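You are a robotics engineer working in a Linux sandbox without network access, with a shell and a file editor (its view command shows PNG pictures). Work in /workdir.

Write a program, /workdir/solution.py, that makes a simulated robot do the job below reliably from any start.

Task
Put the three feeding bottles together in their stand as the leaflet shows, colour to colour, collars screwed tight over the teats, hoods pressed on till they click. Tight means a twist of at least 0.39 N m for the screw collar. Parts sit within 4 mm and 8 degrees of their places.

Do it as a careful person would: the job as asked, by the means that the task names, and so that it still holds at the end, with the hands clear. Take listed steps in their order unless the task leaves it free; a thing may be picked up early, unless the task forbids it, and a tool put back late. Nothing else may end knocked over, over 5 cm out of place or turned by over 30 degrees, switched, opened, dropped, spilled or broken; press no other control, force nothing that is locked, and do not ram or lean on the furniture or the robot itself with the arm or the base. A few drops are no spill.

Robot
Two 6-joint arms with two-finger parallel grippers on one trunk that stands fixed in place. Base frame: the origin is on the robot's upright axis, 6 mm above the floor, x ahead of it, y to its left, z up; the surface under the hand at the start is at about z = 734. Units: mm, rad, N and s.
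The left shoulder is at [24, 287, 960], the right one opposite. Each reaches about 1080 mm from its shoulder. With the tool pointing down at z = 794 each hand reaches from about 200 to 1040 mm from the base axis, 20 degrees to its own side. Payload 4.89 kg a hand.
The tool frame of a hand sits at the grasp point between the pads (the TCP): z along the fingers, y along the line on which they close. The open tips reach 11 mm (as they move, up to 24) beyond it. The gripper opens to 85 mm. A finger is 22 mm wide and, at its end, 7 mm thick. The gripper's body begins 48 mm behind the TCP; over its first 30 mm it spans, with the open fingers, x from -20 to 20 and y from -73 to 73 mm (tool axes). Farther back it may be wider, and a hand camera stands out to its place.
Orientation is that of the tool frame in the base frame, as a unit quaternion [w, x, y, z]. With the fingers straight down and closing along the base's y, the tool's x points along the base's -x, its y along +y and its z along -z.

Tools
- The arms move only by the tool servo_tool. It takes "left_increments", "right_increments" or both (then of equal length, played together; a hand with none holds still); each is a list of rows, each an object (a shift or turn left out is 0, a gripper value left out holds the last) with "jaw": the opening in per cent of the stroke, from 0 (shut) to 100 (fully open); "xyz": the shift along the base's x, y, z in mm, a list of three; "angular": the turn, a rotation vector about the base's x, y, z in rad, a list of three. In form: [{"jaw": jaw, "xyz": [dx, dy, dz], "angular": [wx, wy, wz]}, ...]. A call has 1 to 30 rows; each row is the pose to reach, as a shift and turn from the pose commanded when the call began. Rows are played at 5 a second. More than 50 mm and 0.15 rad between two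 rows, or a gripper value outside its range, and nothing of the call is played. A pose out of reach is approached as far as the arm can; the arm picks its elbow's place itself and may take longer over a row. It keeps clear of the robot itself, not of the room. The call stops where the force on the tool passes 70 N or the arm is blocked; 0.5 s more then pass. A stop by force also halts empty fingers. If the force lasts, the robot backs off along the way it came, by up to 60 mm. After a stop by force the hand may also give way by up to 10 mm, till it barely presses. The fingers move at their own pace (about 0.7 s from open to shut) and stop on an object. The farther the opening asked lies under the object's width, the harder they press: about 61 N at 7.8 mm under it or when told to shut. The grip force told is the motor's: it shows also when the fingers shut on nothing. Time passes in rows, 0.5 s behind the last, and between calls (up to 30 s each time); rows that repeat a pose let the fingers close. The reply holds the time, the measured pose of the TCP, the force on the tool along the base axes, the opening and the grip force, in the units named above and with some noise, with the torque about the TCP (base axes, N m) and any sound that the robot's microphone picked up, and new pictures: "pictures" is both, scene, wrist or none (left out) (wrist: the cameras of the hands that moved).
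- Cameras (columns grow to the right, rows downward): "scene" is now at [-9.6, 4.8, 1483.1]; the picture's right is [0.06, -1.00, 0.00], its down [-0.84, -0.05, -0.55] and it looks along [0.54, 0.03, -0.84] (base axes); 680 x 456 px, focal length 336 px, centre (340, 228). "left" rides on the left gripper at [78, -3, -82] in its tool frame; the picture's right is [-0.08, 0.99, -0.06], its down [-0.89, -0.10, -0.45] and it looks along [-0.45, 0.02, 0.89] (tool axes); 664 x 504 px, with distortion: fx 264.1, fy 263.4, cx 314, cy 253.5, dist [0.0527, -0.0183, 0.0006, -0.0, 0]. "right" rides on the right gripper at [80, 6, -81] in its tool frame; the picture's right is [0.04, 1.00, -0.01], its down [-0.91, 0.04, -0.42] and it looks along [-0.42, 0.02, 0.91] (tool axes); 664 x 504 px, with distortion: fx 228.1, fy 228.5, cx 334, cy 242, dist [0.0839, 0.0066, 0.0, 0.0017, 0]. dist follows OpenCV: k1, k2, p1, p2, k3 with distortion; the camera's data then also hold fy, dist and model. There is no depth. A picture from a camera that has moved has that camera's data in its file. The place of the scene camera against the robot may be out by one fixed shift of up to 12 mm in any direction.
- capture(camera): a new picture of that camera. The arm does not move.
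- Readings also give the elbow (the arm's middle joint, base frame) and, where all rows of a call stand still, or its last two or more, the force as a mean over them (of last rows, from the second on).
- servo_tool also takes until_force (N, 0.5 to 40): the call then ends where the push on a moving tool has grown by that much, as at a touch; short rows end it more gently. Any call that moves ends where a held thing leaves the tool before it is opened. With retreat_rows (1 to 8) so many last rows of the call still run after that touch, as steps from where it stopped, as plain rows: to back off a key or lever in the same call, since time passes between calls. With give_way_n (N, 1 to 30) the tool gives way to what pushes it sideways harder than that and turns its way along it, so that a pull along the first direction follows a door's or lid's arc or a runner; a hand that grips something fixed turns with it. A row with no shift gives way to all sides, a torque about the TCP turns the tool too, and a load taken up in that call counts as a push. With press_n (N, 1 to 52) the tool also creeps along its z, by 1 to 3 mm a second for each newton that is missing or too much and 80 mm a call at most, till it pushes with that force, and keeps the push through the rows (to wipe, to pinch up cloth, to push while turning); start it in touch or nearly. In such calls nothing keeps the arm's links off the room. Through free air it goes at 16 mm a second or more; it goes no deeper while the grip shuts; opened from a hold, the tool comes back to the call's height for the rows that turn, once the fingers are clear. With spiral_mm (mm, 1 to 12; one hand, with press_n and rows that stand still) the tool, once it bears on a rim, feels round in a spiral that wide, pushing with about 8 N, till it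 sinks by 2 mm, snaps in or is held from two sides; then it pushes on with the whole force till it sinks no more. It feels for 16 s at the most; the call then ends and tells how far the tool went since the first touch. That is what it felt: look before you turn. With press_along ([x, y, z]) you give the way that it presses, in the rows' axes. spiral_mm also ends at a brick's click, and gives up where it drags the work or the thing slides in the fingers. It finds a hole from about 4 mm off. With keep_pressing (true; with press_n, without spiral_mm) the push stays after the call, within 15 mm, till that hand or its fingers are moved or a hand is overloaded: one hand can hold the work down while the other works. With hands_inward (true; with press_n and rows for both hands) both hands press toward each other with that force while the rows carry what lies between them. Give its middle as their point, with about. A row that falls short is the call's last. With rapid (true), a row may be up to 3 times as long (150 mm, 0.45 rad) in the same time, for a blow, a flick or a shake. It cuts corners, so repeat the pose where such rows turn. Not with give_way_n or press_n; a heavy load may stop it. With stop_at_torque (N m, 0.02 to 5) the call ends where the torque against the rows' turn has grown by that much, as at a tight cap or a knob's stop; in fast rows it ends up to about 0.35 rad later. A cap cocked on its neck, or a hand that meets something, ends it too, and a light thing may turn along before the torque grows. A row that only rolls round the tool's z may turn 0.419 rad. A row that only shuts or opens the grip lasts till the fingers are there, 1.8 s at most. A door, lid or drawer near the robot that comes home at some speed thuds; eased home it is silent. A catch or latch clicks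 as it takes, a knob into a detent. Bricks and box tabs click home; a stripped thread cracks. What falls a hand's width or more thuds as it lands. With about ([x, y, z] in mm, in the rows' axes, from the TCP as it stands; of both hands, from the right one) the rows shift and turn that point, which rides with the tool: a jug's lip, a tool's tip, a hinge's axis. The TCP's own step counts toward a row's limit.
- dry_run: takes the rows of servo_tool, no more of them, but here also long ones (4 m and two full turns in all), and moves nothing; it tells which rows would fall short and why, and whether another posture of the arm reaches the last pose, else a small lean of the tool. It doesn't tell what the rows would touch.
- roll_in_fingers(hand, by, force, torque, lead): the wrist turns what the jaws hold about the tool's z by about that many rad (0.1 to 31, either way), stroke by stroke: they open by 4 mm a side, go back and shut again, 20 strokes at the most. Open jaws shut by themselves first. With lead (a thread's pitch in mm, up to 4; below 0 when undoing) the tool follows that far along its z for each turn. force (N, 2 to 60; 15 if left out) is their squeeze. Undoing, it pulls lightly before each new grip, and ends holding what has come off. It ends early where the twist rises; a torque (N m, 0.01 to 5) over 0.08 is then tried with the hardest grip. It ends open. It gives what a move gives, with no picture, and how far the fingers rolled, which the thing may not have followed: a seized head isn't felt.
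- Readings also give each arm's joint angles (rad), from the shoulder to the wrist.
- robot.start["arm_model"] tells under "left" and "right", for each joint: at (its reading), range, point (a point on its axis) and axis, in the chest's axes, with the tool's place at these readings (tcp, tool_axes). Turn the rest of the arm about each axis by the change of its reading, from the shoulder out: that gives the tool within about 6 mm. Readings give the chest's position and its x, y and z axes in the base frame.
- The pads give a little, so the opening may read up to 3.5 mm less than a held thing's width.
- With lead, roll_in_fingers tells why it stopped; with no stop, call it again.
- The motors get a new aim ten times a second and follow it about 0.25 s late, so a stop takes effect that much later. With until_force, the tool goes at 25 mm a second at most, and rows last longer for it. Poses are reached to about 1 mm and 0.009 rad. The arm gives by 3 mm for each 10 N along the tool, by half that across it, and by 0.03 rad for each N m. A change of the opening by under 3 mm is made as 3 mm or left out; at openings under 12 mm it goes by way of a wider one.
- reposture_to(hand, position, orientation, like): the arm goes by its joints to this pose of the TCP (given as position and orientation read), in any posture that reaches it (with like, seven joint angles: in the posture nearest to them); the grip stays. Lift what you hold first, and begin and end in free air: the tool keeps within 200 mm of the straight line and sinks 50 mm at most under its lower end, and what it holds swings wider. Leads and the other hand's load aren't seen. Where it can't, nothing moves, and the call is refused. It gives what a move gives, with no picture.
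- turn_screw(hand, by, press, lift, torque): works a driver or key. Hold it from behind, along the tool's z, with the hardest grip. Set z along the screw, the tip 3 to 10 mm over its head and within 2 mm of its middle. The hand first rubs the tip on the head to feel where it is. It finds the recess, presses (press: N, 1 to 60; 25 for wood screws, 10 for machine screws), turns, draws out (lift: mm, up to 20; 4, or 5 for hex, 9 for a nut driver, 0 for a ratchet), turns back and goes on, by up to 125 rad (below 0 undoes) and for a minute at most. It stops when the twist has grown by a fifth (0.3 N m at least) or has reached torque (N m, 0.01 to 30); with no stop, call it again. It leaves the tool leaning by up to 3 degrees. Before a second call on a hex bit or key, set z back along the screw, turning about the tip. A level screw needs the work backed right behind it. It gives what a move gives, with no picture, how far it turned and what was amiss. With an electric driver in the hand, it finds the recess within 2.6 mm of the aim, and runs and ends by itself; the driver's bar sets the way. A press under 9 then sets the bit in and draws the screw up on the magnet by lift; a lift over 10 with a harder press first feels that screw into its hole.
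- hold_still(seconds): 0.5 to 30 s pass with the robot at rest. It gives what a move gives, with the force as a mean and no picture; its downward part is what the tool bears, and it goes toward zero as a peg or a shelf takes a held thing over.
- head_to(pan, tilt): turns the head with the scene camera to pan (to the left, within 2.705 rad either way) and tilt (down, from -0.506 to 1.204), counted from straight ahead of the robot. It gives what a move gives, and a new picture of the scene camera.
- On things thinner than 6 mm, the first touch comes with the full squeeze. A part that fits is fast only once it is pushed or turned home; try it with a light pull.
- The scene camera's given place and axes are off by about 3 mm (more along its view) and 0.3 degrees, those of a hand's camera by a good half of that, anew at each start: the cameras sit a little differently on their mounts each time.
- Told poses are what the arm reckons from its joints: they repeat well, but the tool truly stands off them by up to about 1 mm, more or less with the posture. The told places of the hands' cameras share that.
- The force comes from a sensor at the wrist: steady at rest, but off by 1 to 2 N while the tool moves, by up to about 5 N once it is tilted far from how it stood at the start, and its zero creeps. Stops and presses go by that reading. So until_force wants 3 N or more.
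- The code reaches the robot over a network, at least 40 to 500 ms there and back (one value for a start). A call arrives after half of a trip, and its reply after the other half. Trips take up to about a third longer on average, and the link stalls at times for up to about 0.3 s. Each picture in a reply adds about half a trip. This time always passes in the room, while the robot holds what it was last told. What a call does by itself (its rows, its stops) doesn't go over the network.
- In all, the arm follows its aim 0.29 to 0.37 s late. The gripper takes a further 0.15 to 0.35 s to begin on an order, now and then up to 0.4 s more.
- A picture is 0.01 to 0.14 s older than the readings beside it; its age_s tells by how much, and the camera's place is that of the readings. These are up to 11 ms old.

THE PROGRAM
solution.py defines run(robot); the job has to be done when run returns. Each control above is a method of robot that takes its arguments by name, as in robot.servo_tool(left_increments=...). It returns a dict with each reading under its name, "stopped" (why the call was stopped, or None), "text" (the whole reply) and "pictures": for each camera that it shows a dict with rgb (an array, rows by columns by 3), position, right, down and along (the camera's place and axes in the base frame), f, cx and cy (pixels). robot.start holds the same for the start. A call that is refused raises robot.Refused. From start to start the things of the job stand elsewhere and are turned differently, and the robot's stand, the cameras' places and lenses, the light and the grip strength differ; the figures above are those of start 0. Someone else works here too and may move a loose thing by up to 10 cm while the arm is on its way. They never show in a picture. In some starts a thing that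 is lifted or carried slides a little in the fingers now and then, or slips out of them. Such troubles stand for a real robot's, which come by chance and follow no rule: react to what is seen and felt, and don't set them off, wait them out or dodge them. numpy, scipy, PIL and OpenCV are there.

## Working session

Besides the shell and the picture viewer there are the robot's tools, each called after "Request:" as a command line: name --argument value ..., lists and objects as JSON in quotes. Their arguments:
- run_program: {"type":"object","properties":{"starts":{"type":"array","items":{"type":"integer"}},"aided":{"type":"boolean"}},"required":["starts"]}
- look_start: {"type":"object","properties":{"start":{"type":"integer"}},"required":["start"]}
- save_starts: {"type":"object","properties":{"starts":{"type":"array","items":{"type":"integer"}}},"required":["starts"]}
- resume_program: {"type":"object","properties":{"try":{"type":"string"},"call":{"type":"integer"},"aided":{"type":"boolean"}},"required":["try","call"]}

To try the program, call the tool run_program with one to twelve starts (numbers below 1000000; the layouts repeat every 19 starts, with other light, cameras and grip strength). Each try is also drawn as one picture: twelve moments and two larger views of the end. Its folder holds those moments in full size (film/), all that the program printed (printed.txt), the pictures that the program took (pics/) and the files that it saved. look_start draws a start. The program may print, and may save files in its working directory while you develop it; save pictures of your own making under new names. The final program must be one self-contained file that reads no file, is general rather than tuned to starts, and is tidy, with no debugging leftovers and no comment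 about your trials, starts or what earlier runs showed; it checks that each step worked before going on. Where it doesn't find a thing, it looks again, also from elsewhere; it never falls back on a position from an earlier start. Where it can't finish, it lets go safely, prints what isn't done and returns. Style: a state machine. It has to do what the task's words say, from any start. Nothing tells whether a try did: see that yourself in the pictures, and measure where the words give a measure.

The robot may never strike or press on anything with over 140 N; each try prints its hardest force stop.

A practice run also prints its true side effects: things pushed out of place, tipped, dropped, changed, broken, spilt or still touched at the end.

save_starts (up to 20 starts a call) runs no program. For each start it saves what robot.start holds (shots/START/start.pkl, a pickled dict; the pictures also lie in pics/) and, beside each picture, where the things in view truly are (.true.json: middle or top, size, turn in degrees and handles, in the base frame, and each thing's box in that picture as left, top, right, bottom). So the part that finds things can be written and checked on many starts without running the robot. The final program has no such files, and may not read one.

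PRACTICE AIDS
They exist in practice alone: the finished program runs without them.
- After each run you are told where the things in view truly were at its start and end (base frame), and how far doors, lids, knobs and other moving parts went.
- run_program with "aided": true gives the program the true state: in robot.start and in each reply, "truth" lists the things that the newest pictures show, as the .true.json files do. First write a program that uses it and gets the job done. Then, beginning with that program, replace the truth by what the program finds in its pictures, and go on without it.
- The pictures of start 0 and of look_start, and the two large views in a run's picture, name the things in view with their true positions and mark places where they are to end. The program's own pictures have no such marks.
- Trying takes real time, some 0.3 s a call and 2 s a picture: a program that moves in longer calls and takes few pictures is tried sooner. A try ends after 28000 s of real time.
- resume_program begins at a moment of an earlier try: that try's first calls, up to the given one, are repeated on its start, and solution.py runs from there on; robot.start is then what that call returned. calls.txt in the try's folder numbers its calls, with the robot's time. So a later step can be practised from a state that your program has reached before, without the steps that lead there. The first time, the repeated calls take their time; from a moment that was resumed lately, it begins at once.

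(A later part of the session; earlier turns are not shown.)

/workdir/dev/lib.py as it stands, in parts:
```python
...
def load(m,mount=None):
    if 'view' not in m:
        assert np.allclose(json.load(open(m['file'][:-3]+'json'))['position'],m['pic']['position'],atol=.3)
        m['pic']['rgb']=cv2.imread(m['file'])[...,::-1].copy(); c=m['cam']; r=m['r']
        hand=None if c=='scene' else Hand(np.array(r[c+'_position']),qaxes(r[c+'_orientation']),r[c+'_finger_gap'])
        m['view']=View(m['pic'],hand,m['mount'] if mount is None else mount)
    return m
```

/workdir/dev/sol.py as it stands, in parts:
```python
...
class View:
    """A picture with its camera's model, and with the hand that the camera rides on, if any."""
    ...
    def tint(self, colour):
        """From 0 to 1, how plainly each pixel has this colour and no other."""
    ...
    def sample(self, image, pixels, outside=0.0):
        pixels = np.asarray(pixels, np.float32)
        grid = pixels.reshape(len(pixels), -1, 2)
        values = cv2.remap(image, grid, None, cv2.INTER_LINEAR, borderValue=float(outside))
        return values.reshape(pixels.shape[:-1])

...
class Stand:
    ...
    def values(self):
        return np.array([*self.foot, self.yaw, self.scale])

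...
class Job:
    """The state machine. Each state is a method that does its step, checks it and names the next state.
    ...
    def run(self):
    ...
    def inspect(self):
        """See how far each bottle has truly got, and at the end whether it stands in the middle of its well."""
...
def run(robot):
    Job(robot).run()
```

```bash
cd /workdir && for s in 2 11 16; do grep -B7 'slipped' runs/015_start$s/log.txt | cut -c1-330; echo; done
```

```text
219 t438    . l 1  {'pictures': 'wrist'} [ 696.4 -139.1  838.6] F [ 0.3 -0.7 -0.2] Tz 0.01 g 51.6 0.2 j7 0.037
220 t439    . l 3   [ 634.  -102.8  838. ] F [ 0.5 -0.5 -0.7] Tz 0.01 g 51.6 0.0 j7 0.047
221 t440    . l 1  {'pictures': 'wrist'} [ 634.  -102.8  838.3] F [ 0.1 -0.9 -0.5] Tz 0.02 g 51.6 0.1 j7 0.047
221 t440 pose amber teat [ 647.  -109.9  757. ] tilt 0.0 ERR [ 0.   0.1 -1. ] truetilt 0 1.00
222 t442    . l 3   [ 647.3 -110.   823.4] F [-0.3 -0.4  0.3] Tz 0.01 g 51.6 0.1 j7 0.045
223 t445    . l 12  {'until_force': 6.0} [ 646.5 -109.9  767.2] F [ 0.5 -0.2  0.3] Tz 0.01 g 51.6 0.0 j7 0.038
224 t447    . l 1 jaw  [ 646.4 -109.4  768.1] F [0.4 0.3 1.8] Tz 0.01 g 31.2 0.3 j7 0.038 stopped in row 1 (left hand): the held thing left the tool; the commanded pose is now the measured one
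224 t447 !! SETBACK a part slipped out of the fingers

140 t279    . r 3   [ 573.2 -344.4  845.8] F [ 0.2 -0.2 -0.2] Tz -0.01 g 50.8 0.1 j7 -0.117
141 t280    . r 1  {'pictures': 'wrist'} [ 572.9 -344.3  846. ] F [ 0.4  0.  -0.1] Tz -0.02 g 50.8 0.1 j7 -0.117
141 t280 pose amber teat [ 588.4 -343.2  764.6] tilt 0.0 ERR [-0.6 -0.2 -0.4] truetilt 0 1.00
142 t282    . r 3   [ 587.9 -343.1  831.2] F [-0.1  0.3  0.4] Tz -0.01 g 50.8 0.1 j7 -0.106
143 t285    . r 12  {'until_force': 6.0} [ 588.4 -343.4  775.8] F [ 0.3 -0.1  0.7] Tz -0.01 g 50.8 0.0 j7 -0.112
144 t286    . r 1 jaw  [ 588.4 -343.5  775.8] F [ 0.2 -0.2  0.7] Tz -0.01 g 30.8 0.2 j7 -0.112
145 t289    . r 1 jaw  [ 588.3 -343.5  776.3] F [ 0.2 -0.2  0.9] Tz -0.02 g 22.8 29.6 j7 -0.112 stopped in row 1 (right hand): the held thing left the tool; the commanded pose is now the measured one
145 t289 !! SETBACK a part slipped out of the fingers

99 t213    . l 3   [ 430.5 -193.3  842.5] F [ 0.   0.1 -0.2] Tz -0.01 g 52.4 0.0 j7 0.056
100 t214    . l 1  {'pictures': 'wrist'} [ 430.7 -193.6  842.5] F [ 0.2  0.3 -0.3] Tz 0.0 g 52.4 0.0 j7 0.058
100 t214 pose amber teat [ 441.9 -202.9  760.3] tilt 0.0 ERR [ 0.9  0.1 -0.7] truetilt 0 1.00
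101 t216    . l 3   [ 442.1 -203.8  826.7] F [ 0.   0.5 -0.6] Tz 0.0 g 52.4 0.0 j7 0.049
102 t220    . l 12  {'until_force': 6.0} [ 442.3 -202.8  771.1] F [ 0.5  0.6 -0.4] Tz 0.0 g 52.4 0.1 j7 0.045
103 t221    . l 1 jaw  [ 442.3 -202.8  771.2] F [ 0.6  0.3 -0.2] Tz 0.02 g 31.6 0.0 j7 0.045
104 t223    . l 1 jaw  [ 442.3 -202.7  770.6] F [ 0.3  0.7 -0.1] Tz 0.01 g 25.9 12.8 j7 0.045 stopped in row 1 (left hand): the held thing left the tool; the commanded pose is now the measured one
104 t223 !! SETBACK a part slipped out of the fingers
```

```bash
cd /workdir; grep -l "left the tool" runs/*/log.txt runs/*/printed.txt runs/*/calls.txt 2>/dev/null; ls runs
```

```text
runs/015_start11/log.txt
runs/015_start15/log.txt
runs/015_start16/log.txt
runs/015_start2/log.txt
runs/011_start15/printed.txt
002_start0
003_start0
004_start0
005_start0
006_start0
007_start0
008_start0
009_start0
011_start1
011_start11
011_start15
011_start4
011_start6
011_start7
012_start0
013_start0
014_start0
014_start7
015_start0
015_start11
015_start15
015_start16
015_start2
015_start8
```

```bash
cd /workdir && grep -B8 -A6 "left the tool" runs/011_start15/printed.txt | cut -c1-300 | head -60; echo ......; grep -B6 -A2 "left the tool" runs/015_start15/log.txt | cut -c1-260 | head -80
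```

```text
62    carry t 108.3 [ 1.  0. 50.] tilt 0 gap 38.1 29.8 [432.0, -3.0, 899.0] []
63    look t 109.3 [ 1.  1. 50.] tilt 0 gap 38.1 29.8 [433.0, -2.0, 899.0] []
66    above t 112.7 [ 1.  0. 50.] tilt 0 gap 38.1 30.0 [378.0, 2.0, 819.0] []
67    down 0.2 t 116.4 [ 1.  1. 50.] tilt 0 gap 38.1 30.4 [378.0, 2.0, 784.0] []
72    after t 122.4 [ 55.  -1. 150.] tilt 0 gap 68.1 0.0 [378.0, 1.0, 784.0] []
75 feeding bottle 2 left [438. 406.]  [0. 0.]
78    open t 130.6 [-1. -0. 50.] tilt 0 gap 71.1 0.0 [438.0, 406.0, 778.0] []
80    shut t 133.9 [-1. -0. 50.] tilt 0 gap 38.7 29.3 [438.0, 406.0, 778.0] []
81    lift t 135.3 [-26. -68. 187.] tilt 94 gap 14.4 2.5 [484.0, 351.0, 761.0] ['stopped in row 3 (left hand): the held thing left the tool; the commanded pose is now the measured one']
90 latex teat 0 right [ 500. -465.]  [0. 0.]
93    open t 150.4 [ 1. -0. 10.] tilt 0 gap 69.9 0.0 [500.0, -465.0, 756.0] []
95    shut t 154.1 [ 1. -2. 11.] tilt 0 gap 21.9 11.5 [498.0, -466.0, 756.0] []
96    lift t 155.9 [ 0. -2. 11.] tilt 0 gap 21.9 11.2 [498.0, -466.0, 938.0] []
97    carry t 158.7 [-0. -2. 11.] tilt 0 gap 21.9 11.8 [427.0, -88.0, 938.0] []
98    look t 159.7 [ 0. -2. 11.] tilt 0 gap 21.9 12.3 [427.0, -88.0, 938.0] []
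......
1063 t3084 pose blue bottle [543.6  74.3 778.6] tilt 0.0 ERR [-0.4 -0.7  0.6] truetilt 0 1.00
1064 t3086    . l 3   [543.3  74.9 861.5] F [ 0.7 -0.1 -0.2] Tz -0.05 g 64.5 0.1 j7 -0.133
1065 t3088    . l 7  {'until_force': 6.0} [543.8  74.3 828.4] F [ 0.7 -0.3  0.5] Tz -0.05 g 64.5 0.0 j7 -0.126
1066 t3090    . l 1 jaw  [543.8  74.4 828.6] F [ 0.8 -0.4  0.4] Tz -0.05 g 37.5 29.5 j7 -0.126
1067 t3091    . l 2   [543.8  74.2 853.6] F [ 0.6 -0.2 -0.5] Tz -0.07 g 37.5 30.0 j7 -0.126
1067 t3091 == SEAT bottle blue left
1068 t3093    . l 7   [485.6  14.3 901.4] F [ 0.6 -0.3 -0.4] Tz -0.07 g 13.2 1.9 j7 -0.152 stopped in row 4 (left hand): the held thing left the tool; the commanded pose is now the measured one
1068 t3093 !! SETBACK a part slipped out of the fingers
1068 t3093 == RECOVER bottle blue left
--
1513 t4412 pose blue bottle [546.9  71.1 778.6] tilt 0.0 ERR [-0.1  0.1  0.6] truetilt 0 0.99
1514 t4414    . l 3   [546.5  70.7 860.5] F [ 0.6 -0.1  0. ] Tz -0.05 g 63.9 0.0 j7 -0.126
1515 t4416    . l 7  {'until_force': 6.0} [546.6  70.4 828.9] F [ 1.  -0.4  0.1] Tz -0.06 g 63.9 0.0 j7 -0.129
1516 t4418    . l 1 jaw  [546.7  70.4 829. ] F [ 0.8 -0.4  0. ] Tz -0.06 g 37.2 28.8 j7 -0.129
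1517 t4420    . l 2   [546.2  70.8 853.9] F [ 0.8 -0.5 -0.8] Tz -0.09 g 37.2 28.9 j7 -0.124
1517 t4420 == SEAT bottle blue left
1518 t4421    . l 7   [474.   -3.4 912.6] F [ 1.  -0.2 -0.7] Tz -0.07 g 0.0 16.7 j7 -0.155 stopped in row 5 (left hand): the held thing left the tool; the commanded pose is now the measured one
1518 t4421 !! SETBACK a part slipped out of the fingers
1518 t4421 == RECOVER bottle blue left
```

```bash
cd /workdir && awk '($1>=1068 && $1<=1180) || ($1>=1518 && $1<=1600)' runs/015_start15/log.txt | grep -v '    \. ' | grep -v "found [a-z]* \(teat\|hood\|collar\)" | cut -c1-170 | head -90
```

```text
1068 t3093 !! SETBACK a part slipped out of the fingers
1068 t3093 == RECOVER bottle blue left
1069 t3096 == INSPECT bottle blue left
1073 t3105 stand [394.4  -1.5 734.6] 0.95
1073 t3105 progress pink 3 -> 3 [-0.4  1.1]
1075 t3108 stand [394.   -1.3 734.6] 0.93
1075 t3108 progress blue 0 -> 0 None
1077 t3110 stand [393.6  -1.4 734.6] 0.93
1077 t3110 progress green 2 -> 2 [-4.4  3.1]
1077 t3110 == SURVEY bottle blue left
1090 t3134 found blue bottle [588.2 117.4 760.1] tilt 90.0 ERR [ 0.2 -1.6  1.1] truetilt 89 0.87
1090 t3134 found 7 of 7
1090 t3134 == PICK bottle blue left
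1096 t3158 pose blue bottle [588.2 119.1 758.2] tilt 91.0 ERR [ 0.2  0.1 -0.8] truetilt 89 0.82
1101 t3172 pose blue bottle [588.3 119.1 758.2] tilt 91.0 ERR [ 0.3  0.1 -0.8] truetilt 89 0.79
1105 t3182 == SET_DOWN bottle blue left
1110 t3195 == PICK bottle blue left
1114 t3201 pose blue bottle [561.2  78.7 778.6] tilt 0.0 ERR [ 0.2 -0.3  0.6] truetilt 0 1.00
1118 t3208 == SEAT bottle blue left
1120 t3211 stand [393.9  -1.5 734.6] 0.86
1120 t3211 inhand (array([-0.3, -0.4, -0.6]), 'pitch -0.2', 'ERR [-0.7 -0.3  1.2] truetilt 0', '0.99')
1123 t3216 slid False 0.77 ERR [ 0.1 -0.2  0.9] truetilt 0
1125 t3236 lowered False [ 0.1  1.4 21.9] 
1128 t3240 stand [394.   -1.6 734.6] 0.86
1128 t3240 inhand (array([-0.2,  0.3,  0.4]), 'pitch -0.4', 'ERR [ 0.1 -0.6  1. ] truetilt 0', '0.99')
1131 t3245 slid False 0.78 ERR [-0.1 -0.9  0.1] truetilt 1
1133 t3265 lowered False [-2.3  0.7 21.5] 
1136 t3269 stand [393.9  -2.1 734.6] 0.86
1136 t3269 inhand (array([ 0. , -0.5,  0.2]), 'pitch -0.3', 'ERR [ 0.2 -1.1  0.9] truetilt 0', '1.00')
1139 t3274 slid False 0.77 ERR [ 0.1 -0.8 -0. ] truetilt 0
1141 t3293 lowered False [-0.2  1.1 21.4] 
1144 t3297 stand [394.1  -2.  734.6] 0.86
1144 t3297 inhand (array([-0.3,  0.2,  0.1]), 'pitch -0.4', 'ERR [-0.6 -0.6 -0.2] truetilt 0', '0.99')
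1147 t3303 slid False 0.78 ERR [-0.3 -1.1 -0.2] truetilt 0
1149 t3322 lowered False [ 0.1  1.6 21.4] 
1150 t3324 == SET_DOWN bottle blue left
1155 t3334 == PICK bottle blue left
1159 t3340 pose blue bottle [543.2  73.7 778.6] tilt 0.0 ERR [ 0.2 -0.3  0.6] truetilt 0 1.00
1163 t3347 == SEAT bottle blue left
1165 t3351 stand [394.3  -2.1 734.6] 0.86
1165 t3351 inhand (array([-0.6, -0.1, -0.3]), 'pitch -0.4', 'ERR [-0.3 -0.4  0.1] truetilt 0', '0.96')
1168 t3356 slid False 0.77 ERR [ 0.4 -0.9  0.3] truetilt 0
1170 t3375 lowered False [-2.3 -0.3 21.6] 
1173 t3379 stand [394.4  -2.1 734.6] 0.86
1173 t3379 inhand (array([-0.2,  0. ,  0.2]), 'pitch -0.6', 'ERR [-0.4 -0.6  0.3] truetilt 0', '0.97')
1176 t3385 slid False 0.77 ERR [ 0.1 -0.9  0.5] truetilt 0
1178 t3404 lowered False [ 0.1  1.7 21.6] 
1518 t4421 !! SETBACK a part slipped out of the fingers
1518 t4421 == RECOVER bottle blue left
1520 t4427 == INSPECT bottle blue left
1524 t4435 stand [396.9  -3.9 734.6] 0.95
1524 t4435 progress pink 3 -> 3 [-0.4  1.1]
1526 t4438 stand [396.3  -4.  734.6] 0.93
1526 t4438 progress blue 0 -> 0 None
1528 t4440 stand [396.   -3.9 734.6] 0.91
1528 t4440 progress green 2 -> 2 [-4.4  3.2]
1528 t4440 == SURVEY bottle blue left
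1541 t4464 found blue bottle [477.9   5.8 760.1] tilt 90.0 ERR [-1.1 -1.2  1.1] truetilt 89 0.90
1541 t4464 found 7 of 7
1541 t4464 == PICK bottle blue left
1547 t4487 pose blue bottle [478.9   5.5 758.7] tilt 87.8 ERR [-0.1 -1.5 -0.3] truetilt 89 0.88
1553 t4503 pose blue bottle [478.9   5.5 758.7] tilt 87.8 ERR [-0.1 -1.5 -0.3] truetilt 89 0.82
1556 t4510 !! SETBACK the left hand met something on its way down
1556 t4510 == RECOVER bottle blue left
1557 t4514 == INSPECT bottle blue left
1561 t4524 stand [396.7  -3.9 734.6] 0.96
1561 t4524 progress pink 3 -> 3 [-0.4  1.1]
1563 t4527 stand [396.4  -4.1 734.6] 0.93
1563 t4527 progress blue 0 -> 0 None
1565 t4530 stand [396.   -4.2 734.6] 0.95
1565 t4530 progress green 2 -> 2 [-4.3  3.3]
1565 t4530 == SURVEY bottle blue left
1578 t4553 found blue bottle [477.7   5.8 760.1] tilt 90.0 ERR [-1.3 -1.2  1.1] truetilt 89 0.90
1578 t4553 found 7 of 7
1578 t4553 == PICK bottle blue left
1583 t4578 pose blue bottle [478.5   5.3 759.3] tilt 87.5 ERR [-0.5 -1.7  0.3] truetilt 89 0.83
1589 t4593 pose blue bottle [478.7   5.2 759.3] tilt 87.5 ERR [-0.3 -1.8  0.3] truetilt 89 0.79
1592 t4600 !! SETBACK the left hand met something on its way down
1592 t4600 == RECOVER bottle blue left
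1593 t4605 == INSPECT bottle blue left
1597 t4613 stand [396.6  -3.9 734.6] 0.96
1597 t4613 progress pink 3 -> 3 [-0.4  1.1]
1599 t4616 stand [396.1  -4.2 734.6] 0.94
1599 t4616 progress blue 0 -> 0 None
```

View /workdir/runs/015_start15/film.png

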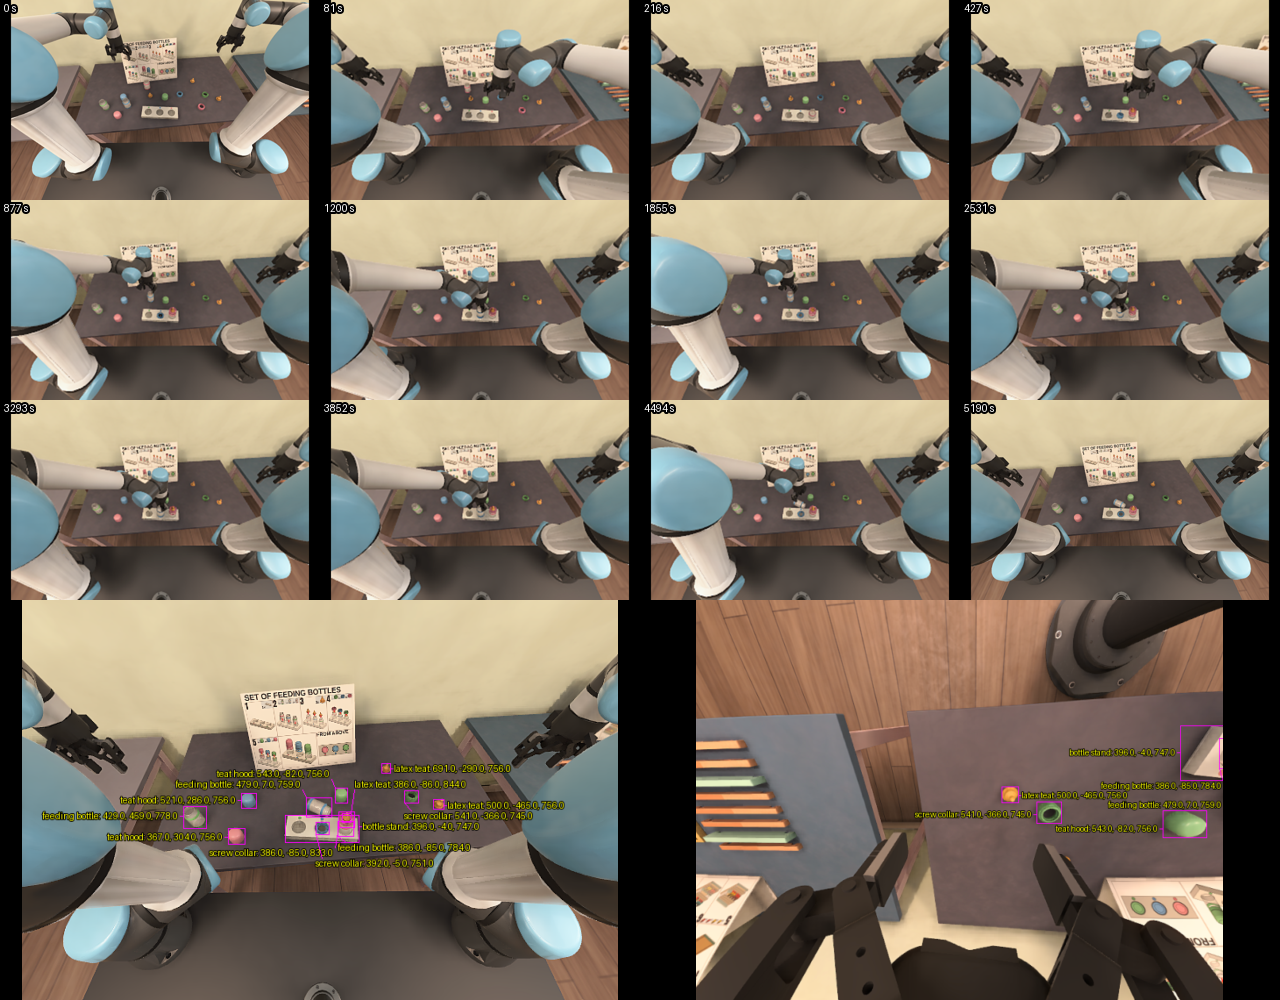

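```bash
cd /workdir
cp dev/sol.py dev/sol015.py
cat > dev/replay.py <<'E'
"""fake robot that replays a run's recorded replies"""
import pickle,glob,cv2,json,numpy as np
class Done(BaseException): pass
class Fake:
    class Refused(Exception): pass
    def __init__(s,d,upto=None):
        s.start,s.rec=pickle.load(open(d+'/rec.pkl','rb')); s.n=0; s.upto=upto or len(s.rec)
        s.files={c:sorted(glob.glob(f'{d}/pics/*_{c}.png'),key=lambda f:int(f.split('/')[-1].split('_')[0]))[1:] for c in('left','right','scene')}
    def __getattr__(s,name):
        def call(**k):
            while True:
                if s.n>=s.upto: raise Done()
                nm,kk,r=s.rec[s.n]; s.n+=1
                r=dict(r); r['pictures']={c:{**p,'rgb':cv2.imread(s.files[c].pop(0))[...,::-1].copy()} for c,p in r['pictures'].items()}
                if 'pictures' in kk and 'pictures' not in k: continue   # the footer's extra looks
                break
            assert nm==name and ('pictures' in k)==('pictures' in kk),(s.n,nm,name)
            return r
        return call
E
cat > dev/t12.py <<'E'
import sys; sys.path.insert(0,'/workdir/dev')
import sol015 as S, numpy as np, inspect, pickle
from replay import *
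d=sys.argv[1]; R=Fake('/workdir/runs/'+d,int(sys.argv[2]) if len(sys.argv)>2 else None); out=[]
old_fe=S.View.find_edges; old=S.fit_outlines; TH=[None]
def fe(self,channel,pixels,normals,reach):
    o,st=old_fe(self,channel,pixels,normals,reach)
    if TH[0] is not None and channel in S.HUES:
        st=st*(self.sample(self.tint(channel),pixels+(o[:,None]-1.5)*normals)>TH[0])
    return o,st
S.View.find_edges=fe
def fit(model,views,*a):
    names=[f.function for f in inspect.stack(0)[1:8]]
    who=next((n for n in names if n in('progress_seen','locate','seen_in_hand','has_slid','sightings','closest_pose','track_stand','calibrate')),'?')
    r=old(model,views,*a)
    if who not in('sightings','?','calibrate'):
        res=[]
        for th in (0.1,0.3):
            TH[0]=th; q=old(model,views,*a); res+=[q[1],np.abs(q[0]-r[0])[:3].max()]
        TH[0]=None
        p=getattr(model,'part',None)
        out.append((R.n,who,p.kind if p else 'stand',p.colour if p else '',r[1],*res))
    return r
S.fit_outlines=fit
try: S.Job(R).run()
except Done: pass
pickle.dump(out,open(f'/tmp/sh_{d}.pkl','wb'))
E
time (for d in "015_start0" "015_start2" "015_start8" "015_start11" "015_start16" "015_start15 400"; do echo $d; done | OMP_NUM_THREADS=1 xargs -P2 -L1 python3 dev/t12.py)
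grep -h lowered runs/015_start{0,2,8,11,16}/log.txt | awk '{print $0}' | sed 's/.*\[\(.*\)\].*/\1/' | awk '{print $3}' | sort -n | tr '\n' ' '; grep -h " cpu " runs/015*/log.txt | cut -c1-30
```

```text
Done.
pick: the fingers missed the bottle
seat: the amber teat is not where it should be
pick: a part slipped out of the fingers
seat: the amber teat is not where it should be
seat: the amber teat is not where it should be
Done.
Done.
pick: a part slipped out of the fingers
Done.
pick: a part slipped out of the fingers
Done.
pick: the left hand met something on its way down
seat: the amber teat is not where it should be
seat: the blue collar is not where it should be
-4.1 -2.6 -2.2 -2.1 -2.1 -1.8 -1.6 -1.6 -1.5 -1.5 -1.3 -1.2 -1.1 -1. -1. -1. -1. -0.9 -0.9 -0.9 -0.8 -0.8 -0.7 -0.7 -0.7 -0.7 -0.7 -0.7 -0.6 -0.6 -0.5 -0.5 -0.5 -0.5 -0.5 -0.5 -0.4 -0.4 -0.4 -0.4 -0.3 -0.2 -0.2 -0.2 -0.2 -0.1 -0. 0.1 0.2 0.2 0.2 0.3 0.4 0.4 0.4 0.5 0.6 0.6 1.2 1.2 521 t1286 cpu 40 TRUTH [(' sta
502 t1097 cpu 47 TRUTH [(' sta
1831 t5190 cpu 283 TRUTH [(' s
558 t1180 cpu 50 TRUTH [(' sta
676 t1472 cpu 70 TRUTH [(' sta
507 t1138 cpu 38 TRUTH [(' sta
real	3m33.199s
user	5m43.825s
sys	0m3.741s
```

```bash
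cd /workdir && cat > /tmp/a.py <<'E'
import pickle,glob,numpy as np,collections
np.set_printoptions(precision=2,suppress=True,linewidth=200)
G=collections.defaultdict(list)
for f in sorted(glob.glob('/tmp/sh_*.pkl')):
    o=pickle.load(open(f,'rb')); best={}
    for r in o:
        if r[1]=='progress_seen': continue
        k=(r[0],r[1],r[2])
        if k not in best or r[4]>best[k][4]: best[k]=r
    for r in best.values(): G[r[1],r[2]].append((f[12:-4],*r))
    ps=collections.defaultdict(list)
    for r in o:
        if r[1]=='progress_seen': ps[r[0]].append(r)
    for n,rs in ps.items(): print(f[12:-4],n,rs[0][3],'old',np.array([r[4] for r in rs]),'.1',np.array([r[5] for r in rs]),'.3',np.array([r[7] for r in rs]))
for k,v in sorted(G.items()):
    a=np.array([r[5:] for r in v]); print(k,len(v),'old',np.quantile(a[:,0],[0,.1,.5]),'.1',np.quantile(a[:,1],[0,.1,.5]),'.3',np.quantile(a[:,3],[0,.1,.5]),'shift',a[:,2].max().round(2),a[:,4].max().round(2))
    for r in v:
        if r[5]-r[6]>0.15: print('    ',r[:5],np.array(r[5:]))
E
python3 /tmp/a.py; grep -B3 -h "lowered True.* -\(4\|2\)\.[0-9]*\] " runs/015_start{0,2,8,11,16}/log.txt | cut -c1-200 | grep -v slid
```

```text
start0 516 pink old [0.14 0.04 0.21 0.96] .1 [0.14 0.   0.21 0.96] .3 [0.14 0.   0.21 0.96]
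start0 518 blue old [0.1  0.   0.21 0.96] .1 [0.1  0.   0.21 0.96] .3 [0.1  0.   0.21 0.96]
start0 520 green old [0.17 0.   0.19 0.97] .1 [0.17 0.   0.19 0.97] .3 [0.17 0.   0.19 0.97]
start11 151 pink old [1.   0.22 0.27 0.16] .1 [1.   0.   0.21 0.13] .3 [1.   0.   0.21 0.13]
start11 153 blue old [0.93 1.   0.21 0.15] .1 [0.87 1.   0.23 0.13] .3 [0.84 1.   0.21 0.13]
start11 155 green old [0.95 1.   0.23 0.16] .1 [0.91 1.   0.18 0.15] .3 [0.87 1.   0.18 0.15]
start11 497 pink old [0.28 0.04 0.34 0.96] .1 [0.28 0.   0.34 0.96] .3 [0.28 0.   0.34 0.96]
start11 499 blue old [0.22 0.   0.23 1.  ] .1 [0.22 0.   0.23 1.  ] .3 [0.22 0.   0.23 1.  ]
start11 501 green old [0.22 0.   0.16 1.  ] .1 [0.22 0.   0.16 1.  ] .3 [0.22 0.   0.16 1.  ]
start15 72 pink old [0.98 0.65 0.23 0.21] .1 [0.98 0.   0.23 0.17] .3 [0.98 0.   0.24 0.17]
start15 74 blue old [0.02 0.69 0.05 0.03] .1 [0.03 0.04 0.05 0.03] .3 [0.02 0.   0.05 0.03]
start15 76 green old [0.43 0.81 0.19 0.2 ] .1 [0.44 0.17 0.18 0.11] .3 [0.01 0.   0.03 0.  ]
start15 148 pink old [0.21 0.23 0.97 0.31] .1 [0.21 0.   0.97 0.23] .3 [0.21 0.   0.97 0.23]
start15 150 blue old [0.02 0.65 0.05 0.03] .1 [0.02 0.   0.05 0.03] .3 [0.02 0.   0.05 0.03]
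start15 152 green old [0.42 0.83 0.21 0.18] .1 [0.42 0.12 0.21 0.18] .3 [0.01 0.   0.06 0.02]
start15 189 pink old [0.18 0.23 0.97 0.31] .1 [0.18 0.   0.97 0.25] .3 [0.18 0.   0.97 0.25]
start15 191 blue old [0.16 0.12 0.19 0.14] .1 [0.16 0.   0.21 0.14] .3 [0.16 0.   0.23 0.14]
start15 193 green old [0.35 0.83 0.23 0.13] .1 [0.35 0.12 0.23 0.16] .3 [0.03 0.   0.06 0.  ]
start16 110 pink old [0.95 0.48 0.24 0.2 ] .1 [0.95 0.   0.21 0.12] .3 [0.87 0.   0.19 0.13]
start16 112 blue old [0.97 0.69 0.24 0.11] .1 [0.97 0.   0.19 0.13] .3 [0.97 0.   0.19 0.1 ]
start16 114 green old [0.93 0.67 0.27 0.12] .1 [0.93 0.   0.18 0.09] .3 [0.91 0.   0.18 0.09]
start16 552 pink old [0.18 0.04 0.39 0.92] .1 [0.18 0.   0.39 0.92] .3 [0.19 0.   0.29 0.82]
start16 554 blue old [0.25 0.   0.31 0.92] .1 [0.25 0.   0.31 0.92] .3 [0.25 0.   0.31 0.92]
start16 556 green old [0.16 0.   0.35 0.97] .1 [0.16 0.   0.35 0.97] .3 [0.16 0.   0.35 0.97]
start2 54 pink old [0.46 0.92 0.19 0.07] .1 [0.37 0.04 0.18 0.07] .3 [0. 0. 0. 0.]
start2 56 blue old [0.   0.58 0.   0.  ] .1 [0.   0.11 0.   0.  ] .3 [0. 0. 0. 0.]
start2 58 green old [0.   0.21 0.   0.02] .1 [0.   0.13 0.   0.  ] .3 [0. 0. 0. 0.]
start2 181 pink old [0.44 0.3  0.21 0.1 ] .1 [0.   0.12 0.   0.  ] .3 [0. 0. 0. 0.]
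start2 183 blue old [0.   0.32 0.   0.  ] .1 [0.   0.06 0.   0.  ] .3 [0. 0. 0. 0.]
start2 185 green old [0.26 0.17 1.   0.2 ] .1 [0.26 0.17 1.   0.17] .3 [0.26 0.17 1.   0.17]
start2 229 pink old [1.   0.31 0.03 0.11] .1 [0.99 0.23 0.19 0.13] .3 [0.98 0.   0.21 0.13]
start2 231 blue old [0.   0.71 0.   0.  ] .1 [0.   0.11 0.   0.  ] .3 [0. 0. 0. 0.]
start2 233 green old [0.28 0.19 1.   0.23] .1 [0.28 0.19 1.   0.17] .3 [0.28 0.19 1.   0.17]
start2 287 pink old [0.99 1.   0.21 0.14] .1 [0.86 1.   0.19 0.13] .3 [0.84 1.   0.19 0.13]
start2 289 blue old [0.   0.85 0.   0.  ] .1 [0.   0.21 0.   0.  ] .3 [0. 0. 0. 0.]
start2 291 green old [0.31 0.17 1.   0.26] .1 [0.31 0.17 1.   0.17] .3 [0.31 0.17 1.   0.17]
start2 324 pink old [1.   1.   0.16 0.14] .1 [0.86 1.   0.19 0.13] .3 [0.85 1.   0.19 0.13]
start2 326 blue old [0.   0.29 0.   0.  ] .1 [0.   0.12 0.   0.  ] .3 [0. 0. 0. 0.]
start2 328 green old [0.3  0.19 1.   0.19] .1 [0.3  0.19 1.   0.2 ] .3 [0.3  0.19 1.   0.2 ]
start2 671 pink old [0.27 0.19 0.1  0.99] .1 [0.27 0.   0.1  0.99] .3 [0.27 0.   0.1  0.99]
start2 673 blue old [0.27 0.   0.31 1.  ] .1 [0.27 0.   0.31 1.  ] .3 [0.27 0.   0.31 1.  ]
start2 675 green old [0.35 0.27 0.29 0.91] .1 [0.35 0.   0.29 0.91] .3 [0.3  0.   0.29 0.91]
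start8 501 pink old [0.27 0.07 0.42 1.  ] .1 [0.27 0.   0.42 1.  ] .3 [0.27 0.   0.42 1.  ]
start8 503 blue old [0.37 0.   0.51 0.85] .1 [0.37 0.   0.51 0.85] .3 [0.37 0.   0.51 0.85]
start8 505 green old [0.32 0.   0.28 0.85] .1 [0.32 0.   0.28 0.85] .3 [0.32 0.   0.28 0.85]
('closest_pose', 'bottle') 26 old [0.52 0.93 1.  ] .1 [0.54 0.93 1.  ] .3 [0.49 0.93 1.  ] shift 0.04 0.18
('closest_pose', 'collar') 21 old [0.91 0.94 0.97] .1 [0.91 0.94 0.97] .3 [0.91 0.94 0.97] shift 0.0 0.0
('closest_pose', 'hood') 15 old [0.94 0.97 0.99] .1 [0.94 0.97 0.99] .3 [0.94 0.96 0.99] shift 0.0 0.02
('closest_pose', 'teat') 19 old [1. 1. 1.] .1 [1. 1. 1.] .3 [1. 1. 1.] shift 0.0 0.0
('has_slid', 'bottle') 33 old [0.75 0.76 0.77] .1 [0.75 0.76 0.77] .3 [0.75 0.75 0.77] shift 0.29 1.01
('has_slid', 'collar') 17 old [0.67 0.68 0.77] .1 [0.67 0.68 0.75] .3 [0.67 0.68 0.75] shift 0.1 0.12
('has_slid', 'hood') 16 old [0.45 0.48 0.58] .1 [0.42 0.44 0.57] .3 [0.37 0.4  0.54] shift 1.55 2.04
('has_slid', 'teat') 17 old [0.67 0.84 0.93] .1 [0.67 0.84 0.93] .3 [0.69 0.81 0.93] shift 0.85 1.07
('locate', 'bottle') 33 old [0.89 0.92 0.95] .1 [0.89 0.91 0.95] .3 [0.88 0.89 0.94] shift 0.02 0.03
('locate', 'collar') 78 old [0.03 0.76 0.94] .1 [0.03 0.76 0.94] .3 [0.03 0.75 0.94] shift 0.13 0.31
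('locate', 'hood') 19 old [0.88 0.9  0.96] .1 [0.88 0.9  0.96] .3 [0.85 0.9  0.96] shift 0.0 0.01
('locate', 'teat') 37 old [0.17 0.57 1.  ] .1 [0.02 0.12 1.  ] .3 [0. 0. 1.] shift 2.15 4.98
     ('start15', 139, 'locate', 'teat', 'amber') [0.44 0.12 0.29 0.   4.76]
     ('start15', 176, 'locate', 'teat', 'amber') [0.67 0.1  0.62 0.   4.98]
     ('start2', 172, 'locate', 'teat', 'amber') [0.27 0.09 1.33 0.   3.44]
     ('start2', 278, 'locate', 'teat', 'amber') [0.17 0.02 1.04 0.   2.64]
     ('start2', 315, 'locate', 'teat', 'amber') [0.35 0.06 2.15 0.   3.61]
('seen_in_hand', 'bottle') 33 old [0.88 0.96 0.99] .1 [0.88 0.95 0.98] .3 [0.85 0.91 0.96] shift 0.1 0.1
('seen_in_hand', 'collar') 17 old [0.77 0.8  0.88] .1 [0.77 0.78 0.88] .3 [0.75 0.77 0.88] shift 0.21 0.21
('seen_in_hand', 'hood') 16 old [0.73 0.73 0.8 ] .1 [0.68 0.71 0.77] .3 [0.59 0.67 0.71] shift 0.41 0.47
('seen_in_hand', 'teat') 17 old [0.76 0.79 0.9 ] .1 [0.76 0.79 0.9 ] .3 [0.76 0.79 0.87] shift 0.17 0.28
('track_stand', 'stand') 151 old [0.63 0.74 0.86] .1 [0.63 0.74 0.86] .3 [0.63 0.74 0.86] shift 0.0 0.01
148 t348    . l 1  {'pictures': 'wrist'} [619.6  -3.4 883.5] F [ 0.1  0.1 -0.1] Tz 0.0 g 23.1 8.3 j7 -0.073
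149 t351    . l 11  {'until_force': 4.0} [619.8  -4.3 864.1] F [ 0.  -0.1  0.5] Tz 0.01 g 23.1 8.1 j7 -0.082 TOUCH
149 t351 lowered True [ 0.4 -0.6 -4.1] 
--
466 t1176    . l 11  {'until_force': 4.0} [627.5  -8.  872.1] F [-0.3  0.2  2.7] Tz -0.01 g 53.6 59.9 j7 -0.077 TOUCH
467 t1179    . l 6  {'press_n': 25} [627.3  -8.3 870.4] F [-2.2  2.8 25.7] Tz -0.01 g 53.6 60.1 j7 -0.077 heard: snap
467 t1179 lowered True [ 0.3 -0.7 -2.2] snap
--
506 t1258    . l 11  {'until_force': 4.0} [538.4   4.  873.9] F [-0.1  0.4  2.2] Tz 0.0 g 52.4 59.7 j7 -0.026 TOUCH
507 t1260    . l 6  {'press_n': 25} [539.3   3.3 871.2] F [-1.   1.  24.2] Tz 0.0 g 52.4 60.1 j7 -0.026 heard: snap
507 t1260 lowered True [ 1.4 -1.5 -2.1] snap
--
661 t1446    . r 11  {'until_force': 4.0} [ 765.6 -144.6  865.5] F [-0.6  0.3  1.9] Tz 0.02 g 49.6 90.9 j7 -0.764 TOUCH
662 t1448    . r 6  {'press_n': 25} [ 766.5 -143.5  864.1] F [-3.5 -1.3 25.8] Tz 0.03 g 49.6 91.3 j7 -0.766 heard: snap
662 t1448 lowered True [ 1.5  1.4 -2.6] snap
--
487 t1073    . l 11  {'until_force': 4.0} [511.3   2.1 872.4] F [ 0.  -1.6  2.1] Tz 0.03 g 48.0 90.1 j7 0.136 TOUCH
488 t1075    . l 6  {'press_n': 25} [512.7   1.4 870.1] F [ 0.  -0.5 24.2] Tz 0.0 g 48.0 90.2 j7 0.138 heard: snap
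488 t1075 lowered True [ 1.9 -1.1 -2.1] snap
```

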